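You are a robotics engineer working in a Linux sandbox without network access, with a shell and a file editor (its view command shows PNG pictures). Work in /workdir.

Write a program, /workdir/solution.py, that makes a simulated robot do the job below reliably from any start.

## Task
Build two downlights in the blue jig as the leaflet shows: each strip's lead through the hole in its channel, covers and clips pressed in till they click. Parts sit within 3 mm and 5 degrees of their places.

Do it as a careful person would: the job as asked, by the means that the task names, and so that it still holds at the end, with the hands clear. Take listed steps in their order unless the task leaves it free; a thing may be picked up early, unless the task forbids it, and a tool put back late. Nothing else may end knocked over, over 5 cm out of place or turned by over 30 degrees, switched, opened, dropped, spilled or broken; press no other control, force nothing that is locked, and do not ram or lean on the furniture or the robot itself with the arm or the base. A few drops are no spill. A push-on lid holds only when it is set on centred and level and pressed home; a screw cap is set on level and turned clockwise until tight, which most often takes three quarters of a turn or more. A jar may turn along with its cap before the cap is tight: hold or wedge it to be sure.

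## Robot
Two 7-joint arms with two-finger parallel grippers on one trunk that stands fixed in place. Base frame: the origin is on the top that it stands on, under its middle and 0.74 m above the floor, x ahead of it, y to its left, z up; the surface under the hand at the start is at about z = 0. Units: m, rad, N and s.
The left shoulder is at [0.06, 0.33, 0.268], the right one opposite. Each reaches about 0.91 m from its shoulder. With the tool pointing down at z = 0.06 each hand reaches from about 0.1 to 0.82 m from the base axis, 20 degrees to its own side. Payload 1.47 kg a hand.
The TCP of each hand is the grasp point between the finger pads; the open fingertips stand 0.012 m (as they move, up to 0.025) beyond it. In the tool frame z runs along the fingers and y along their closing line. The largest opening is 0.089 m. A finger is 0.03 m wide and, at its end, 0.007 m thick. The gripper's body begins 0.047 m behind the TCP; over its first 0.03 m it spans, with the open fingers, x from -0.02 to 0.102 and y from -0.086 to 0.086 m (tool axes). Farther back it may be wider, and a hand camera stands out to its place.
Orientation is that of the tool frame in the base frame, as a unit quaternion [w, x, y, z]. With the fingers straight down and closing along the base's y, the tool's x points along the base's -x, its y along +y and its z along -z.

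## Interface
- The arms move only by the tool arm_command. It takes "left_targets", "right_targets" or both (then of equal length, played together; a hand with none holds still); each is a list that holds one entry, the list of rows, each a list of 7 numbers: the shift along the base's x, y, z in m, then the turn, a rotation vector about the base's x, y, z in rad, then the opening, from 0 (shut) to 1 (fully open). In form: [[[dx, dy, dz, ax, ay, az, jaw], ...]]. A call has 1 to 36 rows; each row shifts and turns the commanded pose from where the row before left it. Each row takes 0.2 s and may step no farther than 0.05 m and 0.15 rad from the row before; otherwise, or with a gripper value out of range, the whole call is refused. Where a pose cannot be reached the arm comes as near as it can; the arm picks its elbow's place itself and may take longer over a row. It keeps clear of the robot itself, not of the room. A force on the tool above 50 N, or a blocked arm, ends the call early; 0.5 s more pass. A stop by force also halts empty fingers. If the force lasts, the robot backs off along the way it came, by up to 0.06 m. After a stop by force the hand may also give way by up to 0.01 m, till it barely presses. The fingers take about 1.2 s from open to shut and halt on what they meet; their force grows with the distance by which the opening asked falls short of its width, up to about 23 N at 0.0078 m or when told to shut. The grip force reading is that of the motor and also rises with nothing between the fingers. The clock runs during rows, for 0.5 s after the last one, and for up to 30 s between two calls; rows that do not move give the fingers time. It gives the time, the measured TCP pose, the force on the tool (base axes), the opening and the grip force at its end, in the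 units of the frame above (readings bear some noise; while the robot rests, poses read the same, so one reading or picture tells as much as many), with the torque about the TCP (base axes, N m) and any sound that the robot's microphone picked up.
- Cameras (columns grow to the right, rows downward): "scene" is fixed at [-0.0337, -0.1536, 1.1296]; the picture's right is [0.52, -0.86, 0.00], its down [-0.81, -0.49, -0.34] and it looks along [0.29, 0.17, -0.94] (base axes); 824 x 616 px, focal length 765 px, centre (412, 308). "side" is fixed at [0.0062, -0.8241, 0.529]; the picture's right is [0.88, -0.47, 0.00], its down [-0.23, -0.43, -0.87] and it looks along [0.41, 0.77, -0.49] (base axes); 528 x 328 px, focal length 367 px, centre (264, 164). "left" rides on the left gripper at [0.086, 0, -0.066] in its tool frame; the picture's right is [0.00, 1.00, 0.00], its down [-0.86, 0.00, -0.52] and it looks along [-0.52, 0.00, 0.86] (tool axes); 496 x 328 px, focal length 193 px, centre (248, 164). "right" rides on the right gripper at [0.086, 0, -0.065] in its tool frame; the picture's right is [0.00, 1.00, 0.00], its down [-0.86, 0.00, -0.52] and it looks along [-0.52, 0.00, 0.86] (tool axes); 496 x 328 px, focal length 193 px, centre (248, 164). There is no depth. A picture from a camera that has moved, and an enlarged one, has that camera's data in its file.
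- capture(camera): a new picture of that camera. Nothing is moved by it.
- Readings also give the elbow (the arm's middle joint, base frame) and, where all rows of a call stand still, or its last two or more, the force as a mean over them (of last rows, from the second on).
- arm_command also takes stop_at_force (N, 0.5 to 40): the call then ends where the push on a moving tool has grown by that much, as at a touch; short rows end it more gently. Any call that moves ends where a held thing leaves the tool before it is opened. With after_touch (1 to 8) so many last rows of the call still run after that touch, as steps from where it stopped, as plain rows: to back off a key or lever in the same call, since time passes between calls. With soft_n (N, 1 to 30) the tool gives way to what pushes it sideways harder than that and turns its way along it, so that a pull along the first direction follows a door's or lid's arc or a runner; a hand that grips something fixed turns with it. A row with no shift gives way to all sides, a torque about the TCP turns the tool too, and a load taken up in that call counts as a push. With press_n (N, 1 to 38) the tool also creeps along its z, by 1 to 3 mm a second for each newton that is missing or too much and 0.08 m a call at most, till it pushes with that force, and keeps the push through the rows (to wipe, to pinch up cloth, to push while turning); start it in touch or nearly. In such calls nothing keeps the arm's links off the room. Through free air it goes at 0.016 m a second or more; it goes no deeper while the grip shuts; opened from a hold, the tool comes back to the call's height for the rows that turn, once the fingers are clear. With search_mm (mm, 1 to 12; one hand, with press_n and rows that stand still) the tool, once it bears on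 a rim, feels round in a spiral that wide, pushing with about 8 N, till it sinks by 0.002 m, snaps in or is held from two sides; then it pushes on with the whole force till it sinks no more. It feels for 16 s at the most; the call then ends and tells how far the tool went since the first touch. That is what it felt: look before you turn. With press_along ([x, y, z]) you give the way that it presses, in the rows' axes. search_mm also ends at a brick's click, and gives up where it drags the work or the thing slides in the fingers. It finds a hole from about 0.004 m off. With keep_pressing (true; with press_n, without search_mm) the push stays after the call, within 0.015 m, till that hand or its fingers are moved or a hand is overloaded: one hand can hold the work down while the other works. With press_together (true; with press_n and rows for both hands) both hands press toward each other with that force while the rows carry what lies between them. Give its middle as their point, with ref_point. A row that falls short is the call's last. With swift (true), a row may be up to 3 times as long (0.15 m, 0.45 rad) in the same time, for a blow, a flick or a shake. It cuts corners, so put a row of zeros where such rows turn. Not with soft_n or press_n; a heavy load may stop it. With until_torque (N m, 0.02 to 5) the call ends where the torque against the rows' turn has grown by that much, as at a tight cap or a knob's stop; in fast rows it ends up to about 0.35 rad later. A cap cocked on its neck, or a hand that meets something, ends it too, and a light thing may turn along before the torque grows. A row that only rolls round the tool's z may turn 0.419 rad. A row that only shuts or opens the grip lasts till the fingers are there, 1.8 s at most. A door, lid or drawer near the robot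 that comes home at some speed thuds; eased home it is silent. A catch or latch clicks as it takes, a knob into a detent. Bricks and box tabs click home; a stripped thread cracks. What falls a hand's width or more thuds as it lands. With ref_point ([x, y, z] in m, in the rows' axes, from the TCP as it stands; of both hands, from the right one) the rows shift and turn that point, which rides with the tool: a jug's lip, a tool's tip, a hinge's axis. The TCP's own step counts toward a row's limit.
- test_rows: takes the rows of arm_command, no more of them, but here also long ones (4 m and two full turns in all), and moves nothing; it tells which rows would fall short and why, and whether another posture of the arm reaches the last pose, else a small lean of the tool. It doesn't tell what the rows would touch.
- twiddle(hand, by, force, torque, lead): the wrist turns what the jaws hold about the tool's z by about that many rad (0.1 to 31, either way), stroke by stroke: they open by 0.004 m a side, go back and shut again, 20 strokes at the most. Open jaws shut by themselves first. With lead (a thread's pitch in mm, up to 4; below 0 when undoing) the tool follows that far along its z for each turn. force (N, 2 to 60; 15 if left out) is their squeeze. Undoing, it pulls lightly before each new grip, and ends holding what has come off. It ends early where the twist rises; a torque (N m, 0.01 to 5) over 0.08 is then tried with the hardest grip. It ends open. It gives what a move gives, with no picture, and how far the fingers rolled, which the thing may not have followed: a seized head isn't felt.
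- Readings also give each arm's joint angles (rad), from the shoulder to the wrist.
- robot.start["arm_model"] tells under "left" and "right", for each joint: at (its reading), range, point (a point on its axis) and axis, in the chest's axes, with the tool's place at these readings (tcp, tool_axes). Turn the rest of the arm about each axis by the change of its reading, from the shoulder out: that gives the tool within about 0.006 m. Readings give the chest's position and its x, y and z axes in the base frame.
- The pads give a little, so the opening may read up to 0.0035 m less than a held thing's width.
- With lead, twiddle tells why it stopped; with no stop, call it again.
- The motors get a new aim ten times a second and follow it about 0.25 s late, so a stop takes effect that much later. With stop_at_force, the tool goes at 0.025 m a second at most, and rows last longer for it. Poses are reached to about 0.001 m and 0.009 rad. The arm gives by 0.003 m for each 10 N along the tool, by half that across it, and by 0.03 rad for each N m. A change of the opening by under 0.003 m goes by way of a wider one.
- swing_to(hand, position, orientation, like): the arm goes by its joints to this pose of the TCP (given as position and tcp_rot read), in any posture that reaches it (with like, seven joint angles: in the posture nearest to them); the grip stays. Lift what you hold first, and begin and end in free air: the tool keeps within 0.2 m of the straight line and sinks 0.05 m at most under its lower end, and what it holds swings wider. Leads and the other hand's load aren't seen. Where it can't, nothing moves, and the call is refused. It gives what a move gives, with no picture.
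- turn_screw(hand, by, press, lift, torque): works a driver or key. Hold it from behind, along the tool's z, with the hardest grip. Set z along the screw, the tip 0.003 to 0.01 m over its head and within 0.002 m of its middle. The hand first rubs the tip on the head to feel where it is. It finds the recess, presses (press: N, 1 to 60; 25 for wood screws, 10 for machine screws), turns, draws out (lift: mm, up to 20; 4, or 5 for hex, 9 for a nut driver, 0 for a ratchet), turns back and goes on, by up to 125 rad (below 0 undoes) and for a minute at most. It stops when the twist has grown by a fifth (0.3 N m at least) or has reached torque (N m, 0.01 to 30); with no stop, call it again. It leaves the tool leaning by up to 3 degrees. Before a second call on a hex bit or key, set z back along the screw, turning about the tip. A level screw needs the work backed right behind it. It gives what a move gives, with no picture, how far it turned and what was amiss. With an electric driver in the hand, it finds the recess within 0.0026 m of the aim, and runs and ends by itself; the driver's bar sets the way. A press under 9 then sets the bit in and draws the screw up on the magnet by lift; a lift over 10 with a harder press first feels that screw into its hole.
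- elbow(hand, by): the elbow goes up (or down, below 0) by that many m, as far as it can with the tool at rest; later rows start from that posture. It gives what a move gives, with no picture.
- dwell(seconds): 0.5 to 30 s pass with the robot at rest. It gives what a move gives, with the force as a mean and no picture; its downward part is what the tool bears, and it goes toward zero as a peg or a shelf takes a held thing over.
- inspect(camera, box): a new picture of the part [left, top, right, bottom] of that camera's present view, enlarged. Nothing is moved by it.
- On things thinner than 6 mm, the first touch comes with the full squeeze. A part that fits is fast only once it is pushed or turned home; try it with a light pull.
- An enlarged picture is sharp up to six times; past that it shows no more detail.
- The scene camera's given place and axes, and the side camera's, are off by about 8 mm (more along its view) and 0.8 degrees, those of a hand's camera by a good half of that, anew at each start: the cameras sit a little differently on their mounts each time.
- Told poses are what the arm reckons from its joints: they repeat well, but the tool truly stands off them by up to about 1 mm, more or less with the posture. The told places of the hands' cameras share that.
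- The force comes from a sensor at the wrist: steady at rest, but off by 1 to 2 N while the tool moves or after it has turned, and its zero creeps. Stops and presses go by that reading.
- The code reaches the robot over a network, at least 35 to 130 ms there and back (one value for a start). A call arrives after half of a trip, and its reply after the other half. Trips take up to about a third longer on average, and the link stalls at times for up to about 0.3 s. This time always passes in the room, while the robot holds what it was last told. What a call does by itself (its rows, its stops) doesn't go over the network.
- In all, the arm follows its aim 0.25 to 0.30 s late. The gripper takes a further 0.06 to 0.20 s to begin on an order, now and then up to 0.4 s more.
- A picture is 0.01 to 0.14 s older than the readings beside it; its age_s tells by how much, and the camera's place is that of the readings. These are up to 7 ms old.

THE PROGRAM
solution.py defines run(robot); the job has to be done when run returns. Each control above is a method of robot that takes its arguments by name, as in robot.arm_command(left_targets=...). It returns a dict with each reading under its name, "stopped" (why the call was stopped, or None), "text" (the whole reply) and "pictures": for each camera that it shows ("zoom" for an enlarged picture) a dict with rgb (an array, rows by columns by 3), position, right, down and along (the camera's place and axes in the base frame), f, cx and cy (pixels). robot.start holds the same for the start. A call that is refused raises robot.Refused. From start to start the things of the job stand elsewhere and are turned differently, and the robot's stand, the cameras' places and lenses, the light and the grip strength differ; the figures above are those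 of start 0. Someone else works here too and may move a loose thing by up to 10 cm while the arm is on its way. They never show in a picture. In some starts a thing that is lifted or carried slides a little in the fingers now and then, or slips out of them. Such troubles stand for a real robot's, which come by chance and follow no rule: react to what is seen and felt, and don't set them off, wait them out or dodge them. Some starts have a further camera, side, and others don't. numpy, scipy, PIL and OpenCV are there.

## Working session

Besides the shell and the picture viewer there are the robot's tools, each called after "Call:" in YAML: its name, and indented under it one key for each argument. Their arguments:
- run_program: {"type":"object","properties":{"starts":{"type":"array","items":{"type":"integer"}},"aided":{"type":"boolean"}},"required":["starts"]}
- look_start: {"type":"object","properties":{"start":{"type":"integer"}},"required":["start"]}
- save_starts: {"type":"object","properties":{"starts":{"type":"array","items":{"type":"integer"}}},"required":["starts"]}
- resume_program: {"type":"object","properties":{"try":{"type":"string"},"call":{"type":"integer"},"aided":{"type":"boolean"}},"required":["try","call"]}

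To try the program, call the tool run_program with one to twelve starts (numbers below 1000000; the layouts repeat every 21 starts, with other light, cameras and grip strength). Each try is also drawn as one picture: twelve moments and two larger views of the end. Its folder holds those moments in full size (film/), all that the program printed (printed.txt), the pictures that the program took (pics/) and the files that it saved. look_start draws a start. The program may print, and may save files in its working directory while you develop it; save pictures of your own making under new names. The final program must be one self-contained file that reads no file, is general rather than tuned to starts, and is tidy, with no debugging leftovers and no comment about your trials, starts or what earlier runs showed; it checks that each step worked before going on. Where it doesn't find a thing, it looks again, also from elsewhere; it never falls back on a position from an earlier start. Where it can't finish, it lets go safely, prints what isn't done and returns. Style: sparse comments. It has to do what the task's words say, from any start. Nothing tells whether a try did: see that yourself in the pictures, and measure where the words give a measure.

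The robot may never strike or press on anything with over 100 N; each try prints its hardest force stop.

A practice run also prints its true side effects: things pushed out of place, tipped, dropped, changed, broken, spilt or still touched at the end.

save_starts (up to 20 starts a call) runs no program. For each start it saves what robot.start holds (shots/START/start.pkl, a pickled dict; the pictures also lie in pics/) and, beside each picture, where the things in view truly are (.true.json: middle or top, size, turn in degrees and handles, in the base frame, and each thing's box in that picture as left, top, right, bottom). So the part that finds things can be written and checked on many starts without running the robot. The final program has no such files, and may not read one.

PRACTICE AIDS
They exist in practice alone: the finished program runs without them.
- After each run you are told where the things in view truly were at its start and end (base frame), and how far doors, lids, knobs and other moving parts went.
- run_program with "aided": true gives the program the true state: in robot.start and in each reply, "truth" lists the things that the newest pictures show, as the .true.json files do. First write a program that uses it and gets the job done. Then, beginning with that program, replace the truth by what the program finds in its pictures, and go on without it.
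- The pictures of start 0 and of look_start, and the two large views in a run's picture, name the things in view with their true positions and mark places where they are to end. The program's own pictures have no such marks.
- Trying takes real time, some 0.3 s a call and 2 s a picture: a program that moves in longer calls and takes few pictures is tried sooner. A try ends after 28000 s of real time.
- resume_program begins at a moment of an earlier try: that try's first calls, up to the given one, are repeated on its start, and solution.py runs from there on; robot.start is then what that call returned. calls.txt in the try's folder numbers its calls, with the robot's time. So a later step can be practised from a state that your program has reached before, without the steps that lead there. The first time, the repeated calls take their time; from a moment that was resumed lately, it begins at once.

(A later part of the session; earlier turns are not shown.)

```bash
cd /workdir && wc src/*.py dev/*.py && ls runs | tail -30
```

```text
   108    323   2363 src/a_math.py
   335   2278  16041 src/b_shapes.py
   213   1208  10026 src/c_vision.py
   290   1992  15141 src/d_find.py
   208   1197  10514 src/e_arm.py
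   167   1090   9038 src/f_cell.py
   304   2167  17051 src/g_plan.py
   245   1306  11205 src/h_hands.py
   173    802   7682 src/i_job.py
    46    143   2533 dev/base0.py
   753   4115  33915 dev/collect1.py
     7     14    238 dev/ed.py
    63    254   3371 dev/fake.py
     7     17    602 dev/g1.py
     3     14    271 dev/g2.py
    26     84   2001 dev/g3.py
    25     82   2211 dev/g4.py
    21     79   1683 dev/g5.py
    15     41    810 dev/g6.py
     8     34    591 dev/g7.py
    94    329   6231 dev/geo.py
    95    454   5181 dev/kin0.py
    67    230   3898 dev/lib.py
   109    593   5396 dev/prelude.py
    20    137   1717 dev/t_find.py
     8     39    536 dev/t_furn.py
    16     51    863 dev/t_load.py
    32    167   1828 dev/t_refused.py
     8     30    394 dev/t_route.py
    14     63   1020 dev/t_sight.py
    11     72    790 dev/t_upd.py
    41    275   2335 dev/x_drop.py
  3532  19680 177476 total
007_start4
008_start4
009_start4
010_start4
011_start4
012_start21
012_start23
012_start26
012_start28
012_start30
012_start33
013_start22
013_start24
013_start29
013_start31
013_start34
013_start35
013_start39
013_start40
013_start42
013_start51
014_start43
014_start46
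014_start48
014_start55
014_start57
015_start43
015_start46
015_start48
015_start55
```

```bash
cd /workdir && cat src/a_math.py src/b_shapes.py
```

```text
"""Builds two twin-channel downlights in the jig: housings, strips, reflectors, covers, clips."""
import contextlib
import copy
import functools
import itertools
import math

import cv2
import numpy as np

cv2.setNumThreads(1)

MM = 0.001
DEG = math.pi / 180
HANDS = ("left", "right")
EX, EY, EZ = np.eye(3)


# ---------------------------------------------------------------- poses

def norm(v):
    return math.sqrt(float(np.dot(v, v)))


def unit(v):
    return np.asarray(v, float) / norm(v)


def rot(vector):
    return cv2.Rodrigues(np.asarray(vector, float))[0]


def rotvec(matrix):
    v = 0.5 * np.array([matrix[2, 1] - matrix[1, 2], matrix[0, 2] - matrix[2, 0], matrix[1, 0] - matrix[0, 1]])
    sin, cos = norm(v), (np.trace(matrix) - 1) / 2
    if sin > 1e-4:
        return v * math.atan2(sin, cos) / sin
    return v if cos > 0 else cv2.Rodrigues(np.ascontiguousarray(matrix))[0].ravel()


def pose(position=(0, 0, 0), rotation=None):
    T = np.eye(4)
    T[:3, 3] = position
    if rotation is not None:
        T[:3, :3] = rotation
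    return T


def turn(axis, angle):
    return pose(rotation=rot(axis * angle))


def aligning(a, b):
    """The least rotation that takes one direction to another."""
    axis = cross(a, b) + 1e-9
    return rot(unit(axis) * math.atan2(norm(axis), a @ b))


def flat(x, y, z, yaw):
    return pose((x, y, z), rot(EZ * yaw))


def inv(T):
    return pose(-T[:3, :3].T @ T[:3, 3], T[:3, :3].T)


def apply(T, points):
    return np.asarray(points) @ T[:3, :3].T + T[:3, 3]


def raised(T, height):
    return pose(EZ * height) @ T


def yaw_of(T):
    return math.atan2(T[1, 0], T[0, 0])


def tilt_of(T):
    return math.acos(np.clip(T[2, 2], -1, 1))


def apart(A, B):
    return norm(A[:3, 3] - B[:3, 3]), norm(rotvec(A[:3, :3] @ B[:3, :3].T))


def from_quaternion(q):
    v = np.array(q[1:], float)
    return rot(v / max(norm(v), 1e-12) * 2 * math.atan2(norm(v), q[0]))


def to_quaternion(matrix):
    v = rotvec(matrix)
    angle = max(norm(v), 1e-12)
    return [math.cos(angle / 2), *(v / angle * math.sin(angle / 2)).tolist()]


def wrap(angle):
    return (angle + math.pi) % (2 * math.pi) - math.pi


def cross(a, b):
    return a[..., [1, 2, 0]] * b[..., [2, 0, 1]] - a[..., [2, 0, 1]] * b[..., [1, 2, 0]]


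HALF_TURN = turn(EZ, math.pi)
TWINS = pose(), HALF_TURN
FINGERS_DOWN = turn(EY, math.pi)


# ---------------------------------------------------------------- solids

class Boxes:
    """A set of oriented boxes."""

    def __init__(self, centre, axes, half):
        self.centre, self.axes, self.half = centre, axes, half

    @staticmethod
    def of(*spans):
        """Each span is (x0, x1, y0, y1, z0, z1) in millimetres."""
        s = np.array(spans, float).reshape(-1, 3, 2) * MM
        return Boxes(s.mean(2), np.tile(np.eye(3), (len(s), 1, 1)), np.abs(s[..., 1] - s[..., 0]) / 2)

    @staticmethod
    def join(sets):
        sets = [Boxes.of(), *sets]
        return Boxes(*(np.concatenate([getattr(s, name) for s in sets]) for name in ("centre", "axes", "half")))

    def at(self, T):
        return Boxes(apply(T, self.centre), T[:3, :3] @ self.axes, self.half)

    def grown(self, by):
        return Boxes(self.centre, self.axes, np.maximum(self.half + by, 1e-5))

    def swept(self, way):
        shifts = np.outer(np.linspace(0, 1, 2 + int(norm(way) / 0.012)), way)
        return Boxes((shifts[:, None] + self.centre).reshape(-1, 3), np.tile(self.axes, (len(shifts), 1, 1)),
                     np.tile(self.half, (len(shifts), 1)))

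    def only(self, keep):
        return Boxes(self.centre[keep], self.axes[keep], self.half[keep])

    def near(self, point, radius):
        return self.only(self.distances(np.array([point]))[:, 0] < radius)

    def before(self, eye, point, radius):
        """Those that may hide a part of a ball from the eye."""
        share = np.linspace(0, 1, 25)
        return self.only((self.distances(eye + np.outer(share, point - eye)) < radius * share + 0.01).any(1))

    def corners(self):
        signs = np.array(list(itertools.product((-1, 1), repeat=3)))
        return (self.centre[:, None] + (signs * self.half[:, None]) @ self.axes.transpose(0, 2, 1)).reshape(-1, 3)

    def reach(self):
        return (np.abs(self.axes) @ self.half[..., None])[..., 0]

    def lowest(self):
        return float((self.centre - self.reach())[:, 2].min())

    def distances(self, points):
        out = np.maximum(np.abs((points - self.centre[:, None]) @ self.axes) - self.half[:, None], 0)
        return np.sqrt((out * out).sum(2))

    def gap(self, other, enough=0.02):
        """A lower bound of the distance between two sets; negative where they overlap."""
        offset = other.centre - self.centre[:, None]
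        i, j = np.nonzero((np.abs(offset) - self.reach()[:, None] - other.reach()).max(2) < enough)
        if not len(i):
            return enough
        a, b = self.axes[i].transpose(0, 2, 1), other.axes[j].transpose(0, 2, 1)
        lines = np.concatenate([a, b, cross(a[:, :, None], b[:, None]).reshape(-1, 9, 3) + 1e-9], 1)
        lines /= np.linalg.norm(lines, axis=2, keepdims=True)
        gaps = (np.abs(lines @ offset[i, j, :, None]) - np.abs(lines @ self.axes[i]) @ self.half[i, :, None]
                - np.abs(lines @ other.axes[j]) @ other.half[j, :, None])
        return min(enough, float(gaps.max(1).min()))

    def hide(self, eye, points):
        """Which of the points are hidden from the eye."""
        origin = (eye - self.centre[:, None]) @ self.axes
        slope = 1 / ((points - eye) @ self.axes + 1e-12)
        middle, spread = -origin * slope, self.half[:, None] * np.abs(slope)
        low, high = middle - spread, middle + spread
        enter = np.maximum(np.maximum(low[..., 0], low[..., 1]), low[..., 2])
        leave = np.minimum(np.minimum(high[..., 0], high[..., 1]), high[..., 2])
        return ((enter < leave) & (enter < 1) & (enter > 0)).any(0)


def ring(x0, x1, y0, y1, z):
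    return np.array([[x0, y0, z], [x1, y0, z], [x1, y1, z], [x0, y1, z]], float)


def block(x0, x1, y0, y1, z0, z1, radius=0):
    corners = np.vstack([ring(x0, x1, y0, y1, z0), ring(x0, x1, y0, y1, z1)])
    if not radius:
        return corners
    bulge = np.array([unit(d) for d in itertools.product((0, 1), repeat=3) if any(d)]) - 1
    return (corners[:, None] + np.sign(corners - corners.mean(0))[:, None] * bulge * radius).reshape(-1, 3)


def disc(x, y, z, radius):
    return np.array([[x + radius * math.cos(a), y + radius * math.sin(a), z] for a in np.arange(12) * 30 * DEG])


BRIGHT = np.array([1, 1, 1]) / 3
YELLOW = np.array([0.5, 0.5, -1])
WARM = np.array([1, -0.35, -0.35])
RED = np.array([1, -0.7, -0.3])
GREEN = np.array([-0.6, 1, -0.2])
ANY = np.zeros(3)
SIDES = (-1, 1)


class Shape:
    """Solids for clearance; convex outlines as (corners, the colour that is stronger inside, the sides that
    they show from), of which the first few are the main ones; and the directions that are up when it rests."""

    def __init__(self, name, boxes, outlines=(), main=1, rests=(EZ,)):
        self.name, self.boxes, self.main, self.rests = name, boxes, main, rests
        self.outlines = [(np.array(corners) * MM, colour, np.reshape(sides, (-1, 3)))
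                         for corners, colour, *sides in outlines]
        self.corners = boxes.corners()
        self.radius = float(np.linalg.norm(self.corners, axis=1).max())
        self.core = boxes.grown(-0.7 * MM)


def jig_shape():
    spans, outlines = [(-84.5, 84.5, -130.5, 130.5, 0, 10)], []
    profile = ((0, 30), (7.3, 30), (7.3, 41.3), (3.5, 41.3), (0, 36.1))
    for nest, i in itertools.product((-65, 65), SIDES):
        spans.append((i * 35, i * 67, nest - 46, nest + 46, 10, 30))
        spans.append((i * 72.5, i * 81, nest * 1.81, nest * 1.94, 10, 12))
        for j in SIDES:
            spans.append((i * 60.5, i * 67.8, nest + j * 18, nest + j * 38, 30, 41.3))
            spans.append((i * 38, i * 60, nest + j * 39.5, nest + j * 46.8, 30, 41.3))
            outlines.append([(i * (60.6 + u), nest + j * y, z) for u, z in profile for y in (18.1, 37.9)])
            outlines.append([(i * x, nest + j * (39.6 + u), z) for u, z in profile for x in (38, 59.8)])
    return Shape("jig", Boxes.of(*spans), [(corners, YELLOW) for corners in outlines])


def leaflet_shape():
    slope = turn(EY, -LEAFLET_SLOPE)
    boxes = Boxes.join([Boxes.of((0, 312, -217, 217, -12, 2)).at(slope), Boxes.of((90, 270, -217, 217, 0, 120))])
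    return Shape("leaflet", boxes)


LEAFLET_SLOPE = 55 * DEG
JIG = jig_shape()
LEAFLET = leaflet_shape()
HOLDER = Shape("clip holder", Boxes.of((-23.2, 23.2, -90, 90, 0, 18)), [(block(-23.2, 23.2, -90, 90, 0, 18), RED)])
RACK = Shape(
    "rack",
    Boxes.of((-62, 62, -99, 99, 0, 8), *[(s * 44, s * 61.4, -94, 94, 8, 56) for s in SIDES]),
    [(block(-62, 62, -99, 99, 0, 8), -GREEN)] + [(block(s * 58.4, s * 61.4, -94, 94, 8, 55.8), -GREEN) for s in SIDES])
HOUSING = Shape(
    "housing",
    Boxes.of((-62, 62, -41, 41, 0, 24), (-61, 61, -10, 10, 24, 48),
             *[span for s in SIDES for span in (
                 (-70.5, 70.5, s * 42, s * 52, 44, 48), (s * 61, s * 70.5, -52, 52, 44, 48),
                 (-65, 65, s * 42, s * 45, 20, 44), (s * 61, s * 65, -45, 45, 20, 44),
                 (s * 76.5, s * 87.5, -10.5, 10.5, 8, 20), (s * 60, s * 77, -8, 8, 8, 12))]),
    [(ring(-70.5, 70.5, -52, 52, 48), BRIGHT, EZ)] + [(ring(-61, 61, s * 10, s * 42, 48), -BRIGHT, EZ) for s in SIDES])
STRIP = Shape(
    "strip",
    Boxes.of((-56, 56, -7.5, 7.5, -1.6, 0), (-1.6, 1.6, -1.6, 1.6, -28, -1.6), (-3.5, 3.5, -2.5, 2.5, -39.6, -28)),
    [(block(-56, 56, -7.5, 7.5, -1.6, 0), BRIGHT, EZ + EY / 4, EZ - EY / 4),
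     *[(block(-56, 56, s * 7.4, s * 7.5, -1.6, 0), BRIGHT, s * EY / 3 - EZ, s * EY) for s in SIDES],
     (block(-3.5, 3.5, -2.5, 2.5, -39.4, -28), -BRIGHT),
     (np.vstack([disc(0, 0, -26, 1.6)[::2], disc(0, 0, -3, 1.6)[::2]]), -BRIGHT),
     *[(ring(x - 2, x + 2, -2, 2, 0.6), YELLOW, EZ + EY / 4, EZ - EY / 4) for x in 18.7 * (np.arange(6) - 2.5)]],
    main=3, rests=(EZ, unit((0, 1, 0.14)), unit((0, -1, 0.14)), -EZ))
REFLECTOR = Shape(
    "reflector",
    Boxes.of((-56, 56, -8, 8, -21.5, -19),
             *[span for s in SIDES for span in (
                 (-60.5, 60.5, s * 13.5, s * 15.5, -12, 0), (s * 58.5, s * 60.5, -15.5, 15.5, -12, 0),
                 (-58, 58, s * 8, s * 12, -17, -12))]),
    [(ring(-60.5, 60.5, -15.5, 15.5, 0), BRIGHT, EZ), (ring(-58.5, 58.5, -13.5, 13.5, 0), -BRIGHT, EZ)])
COVER = Shape(
    "cover",
    Boxes.of((-63.5, 63.5, -18.5, 18.5, -8, 0), (-57.5, 57.5, -12.5, 12.5, -14, -8)),
    [(block(-63.5, 63.5, -18.5, 18.5, -8, 0, 2), WARM)])
CLIP = Shape(
    "clip",
    Boxes.of((-2.5, 2.5, -10, 10, 4.5, 17.5), (-4.5, 4.5, -10, 10, -6.4, 3), (-1.2, 1.2, -5.7, 5.7, -17.4, -6.4)),
    [(block(-2.5, 2.5, -10, 10, 4.6, 17.5, 2), RED), (block(-1.2, 1.2, -5.7, 5.7, -17.3, -6.4), ANY),
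     (block(-4.5, 4.5, -10, 10, -6.4, -5.3), ANY)],
    rests=(EX, -EX, EY, -EY))
PARTS = {HOUSING: 2, STRIP: 4, REFLECTOR: 4, COVER: 4, CLIP: 4}


class Thing:
    def __init__(self, shape, T, belief=1.0):
        self.shape, self.T, self.belief = shape, T, belief

    @property
    def position(self):
        return self.T[:3, 3]

    @property
    def boxes(self):
        return self.shape.boxes.at(self.T)

    def holds(self, point, margin=0.01):
        """Whether this is a part and the point lies within its bounds, or nearly."""
        local, corners = apply(inv(self.T), point), self.shape.corners
        return self.shape in PARTS and (np.abs(local - np.clip(local, corners.min(0), corners.max(0))) < margin).all()


# ---------------------------------------------------------------- the robot's build

FULL_OPENING = 0.0889


def fingertip(opening):
    """How far the fingertips stand beyond the TCP; the fingers swing on 55 mm links."""
    return math.sqrt(0.055 ** 2 - (opening / 2 - 0.009) ** 2) - 0.0299


@functools.lru_cache(64)
def finger_boxes(opening, inner=None):
    """The fingers; with inner, all that they sweep between the two openings."""
    y, tip = opening / 2 / MM, fingertip(opening) / MM
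    y0 = y if inner is None else inner / 2 / MM
    return Boxes.of(*[span for s in SIDES for span in (
        (-16, 16, s * y0, s * (y + 6.7), tip - 42, tip), (-8.5, 8.5, s * y0, s * (y + 13.7), tip - 42, tip - 7.5))])


@functools.lru_cache(64)
def palm_boxes(opening):
    y, tip = opening / 2 / MM, fingertip(opening) / MM
    return Boxes.of(
        (-20, 20, -48, 48, -77, -47), (-38, 38, -52, 52, -150, -77),
        (72, 122, -19, 19, -112, -57), (30, 108, -10, 10, -175, -95),
        *[span for s in SIDES for span in (
            (-15, 15, s * (y + 1), s * (y + 22), tip - 54, tip - 40),
            (-15, 15, s * 10, s * max(y + 40, 55), tip - 105, tip - 52))])


def hand_boxes(opening, inner=None):
    return Boxes.join([finger_boxes(opening, inner), palm_boxes(opening)])


STAND = Boxes.join([
    Boxes.of((-48, 48, -48, 48, 0, 100), (-110, 85, -30, 30, 95, 135)),
    Boxes.of((-22, 22, -22, 22, 0, 900)).at(pose((0.005, 0, 0.13), rot(EY * -17 * DEG)))])
ARM_FOOT = Boxes.join(
    Boxes.of((-63, 63, -26, 26, 0, 12), (-46, 46, -19, 19, 12, 150), (-58, 58, -24, 24, 150, 220)).at(turn(EZ, a * DEG))
    for a in (0, 45, 90, 135))


class Chain:
    """Kinematics of one arm."""

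    def __init__(self, start, hand):
        model = start["arm_model"][hand]
        chest = pose(start["chest position"], rot(rotvec(np.array(start["chest axes"]).T)))
        self.at = np.array(model["at"])
        margin = np.array([0.15, 0.1, 0.15, 0.06, 0.15, 0.12, 0.2])
        self.low, self.high = np.array(model["range"]).T + [margin, -margin]
        self.low[5], self.high[5] = 0.12, 2.4  # the wrist neither flips nor folds
        points = apply(chest, model["point"])
        self.axes = np.array([unit(chest[:3, :3] @ a) for a in model["axis"]])
        self.lines = np.array([[[*point, 1], [*axis, 0]] for point, axis in zip(points, self.axes)]).transpose(0, 2, 1)
        self.twists = np.zeros((7, 4, 4))
        for twist, point, axis in zip(self.twists, points, self.axes):
            twist[:3] = cross(axis, np.array([EX, EY, EZ, -point])).T
        u, _, v = np.linalg.svd(np.array(model["tool_axes"]).T)
        self.tool = chest @ pose(model["tcp"], u @ v)
        self.shoulder = points[0]

    def forward(self, q):
        """The tool's pose, and a point on each joint's axis and its direction."""
        change = (q - self.at)[:, None, None]
        links = np.eye(4) + np.sin(change) * self.twists + (1 - np.cos(change)) * (self.twists @ self.twists)
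        for span in (1, 2, 4):
            links[span:] = links[:-span] @ links[span:]
        lines = links[:, :3] @ self.lines
        return links[6] @ self.tool, lines[..., 0], lines[..., 1]

    def solve(self, goal, q, swivel=None):
        """Joint angles for a tool pose, from q on; swivel is the wished roll of the upper arm."""
        q = np.clip(q, self.low, self.high)
        last = math.inf
        for i in range(30):
            T, points, axes = self.forward(q)
            error = np.concatenate([goal[:3, 3] - T[:3, 3], 0.3 * rotvec(goal[:3, :3] @ T[:3, :3].T)])
            pull = np.zeros(7)
            if swivel is not None and i < 5:
                pull[2] = swivel - q[2]
            elif norm(error) < 5e-4:
                return q
            elif i > 7 and norm(error) > 0.93 * last:
                break
            last = norm(error)
            J = np.vstack([cross(axes, T[:3, 3] - points).T, 0.3 * axes.T])
            for _ in range(2):
                step = pull + J.T @ np.linalg.solve(J @ J.T + 2e-4 * np.eye(6), error - J @ pull)
                stuck = ((q <= self.low) & (step < 0)) | ((q >= self.high) & (step > 0))
                if not stuck.any():
                    break
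                J[:, stuck] = 0
            q = np.clip(q + step * min(1, 0.6 / (np.abs(step).max() + 1e-9)), self.low, self.high)
        return None

    def postures(self, goal):
        """Postures that reach a tool pose, the plain elbow-up one first."""
        wrist = goal[:3, 3] - 0.247 * goal[:3, 2] - self.shoulder
        if norm(wrist) > 0.715:
            return
        bearing = math.atan2(wrist[1], wrist[0]) * self.axes[0, 2]
        for swivel, roll in ((0, 0), (0, 1.3), (0, -1.3), (0.7, 0), (-0.7, 0), (1.4, 0), (-1.4, 0), (0, 2.7), (0, -2.7)):
            q = np.array([bearing - swivel, -0.3, swivel, 2.3, roll, 1.1, 0])
            T, _, axes = self.forward(q)
            M = T[:3, :3].T @ goal[:3, :3]
            q[6] = math.atan2(M[1, 0] - M[0, 1], M[0, 0] + M[1, 1]) * (axes[6] @ T[:3, 2])
            q = self.solve(goal, q, swivel)
            if q is not None and q[3] > 0.65:
                yield q

    def stages(self, a, b):
        """Splits a swing into parts in which the tool keeps near a straight line."""
        shares = np.linspace(0, 1, 7)[:, None]
        path = np.array([self.forward(q)[0][:3, 3] for q in a + shares * (b - a)])
        stray = np.linalg.norm(path - path[0] - shares * (path[-1] - path[0]), axis=1).max()
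        if stray < 0.14 and path[:, 2].min() > path[[0, -1], 2].min() - 0.03:
            return [b]
        return self.stages(a, (a + b) / 2) + self.stages((a + b) / 2, b)

    def body(self, q):
        """The tool's pose, and spheres (centres, radii) round the links from the shoulder out."""
        T, p, a = self.forward(q)
        upper, fore = p[2] - p[1], a[4] * np.sign(a[4] @ (p[3] - p[4]))
        shoulder, elbow, wrist = a[[1, 3, 5]] * [[1], [-1], [-1]] * self.axes[0, 2]
        spheres = [(p[1], 0.064), (p[1] + 0.09 * shoulder, 0.064), (p[1] + 0.09 * shoulder + 0.3 * upper, 0.058),
                   (p[1] + 0.5 * upper + 0.03 * shoulder, 0.064), (p[1] + 0.75 * upper, 0.056),
                   (p[3], 0.058), (p[3] + 0.08 * elbow, 0.058), (p[4] + 0.29 * fore + 0.07 * elbow, 0.058),
                   (p[4] + 0.25 * fore + 0.01 * elbow, 0.056), (p[4] + 0.17 * fore, 0.052),
                   (p[4] + 0.11 * fore + 0.04 * wrist, 0.046), (p[4] + 0.05 * fore + 0.06 * wrist, 0.038),
                   (p[4] + 0.04 * wrist, 0.046), (p[4] - 0.005 * wrist, 0.05)]
        spheres += [(T[:3, 3] - back * T[:3, 2], 0.046) for back in (0.26, 0.215, 0.17)]
        return T, np.array([s[0] for s in spheres]), np.array([s[1] for s in spheres])
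```

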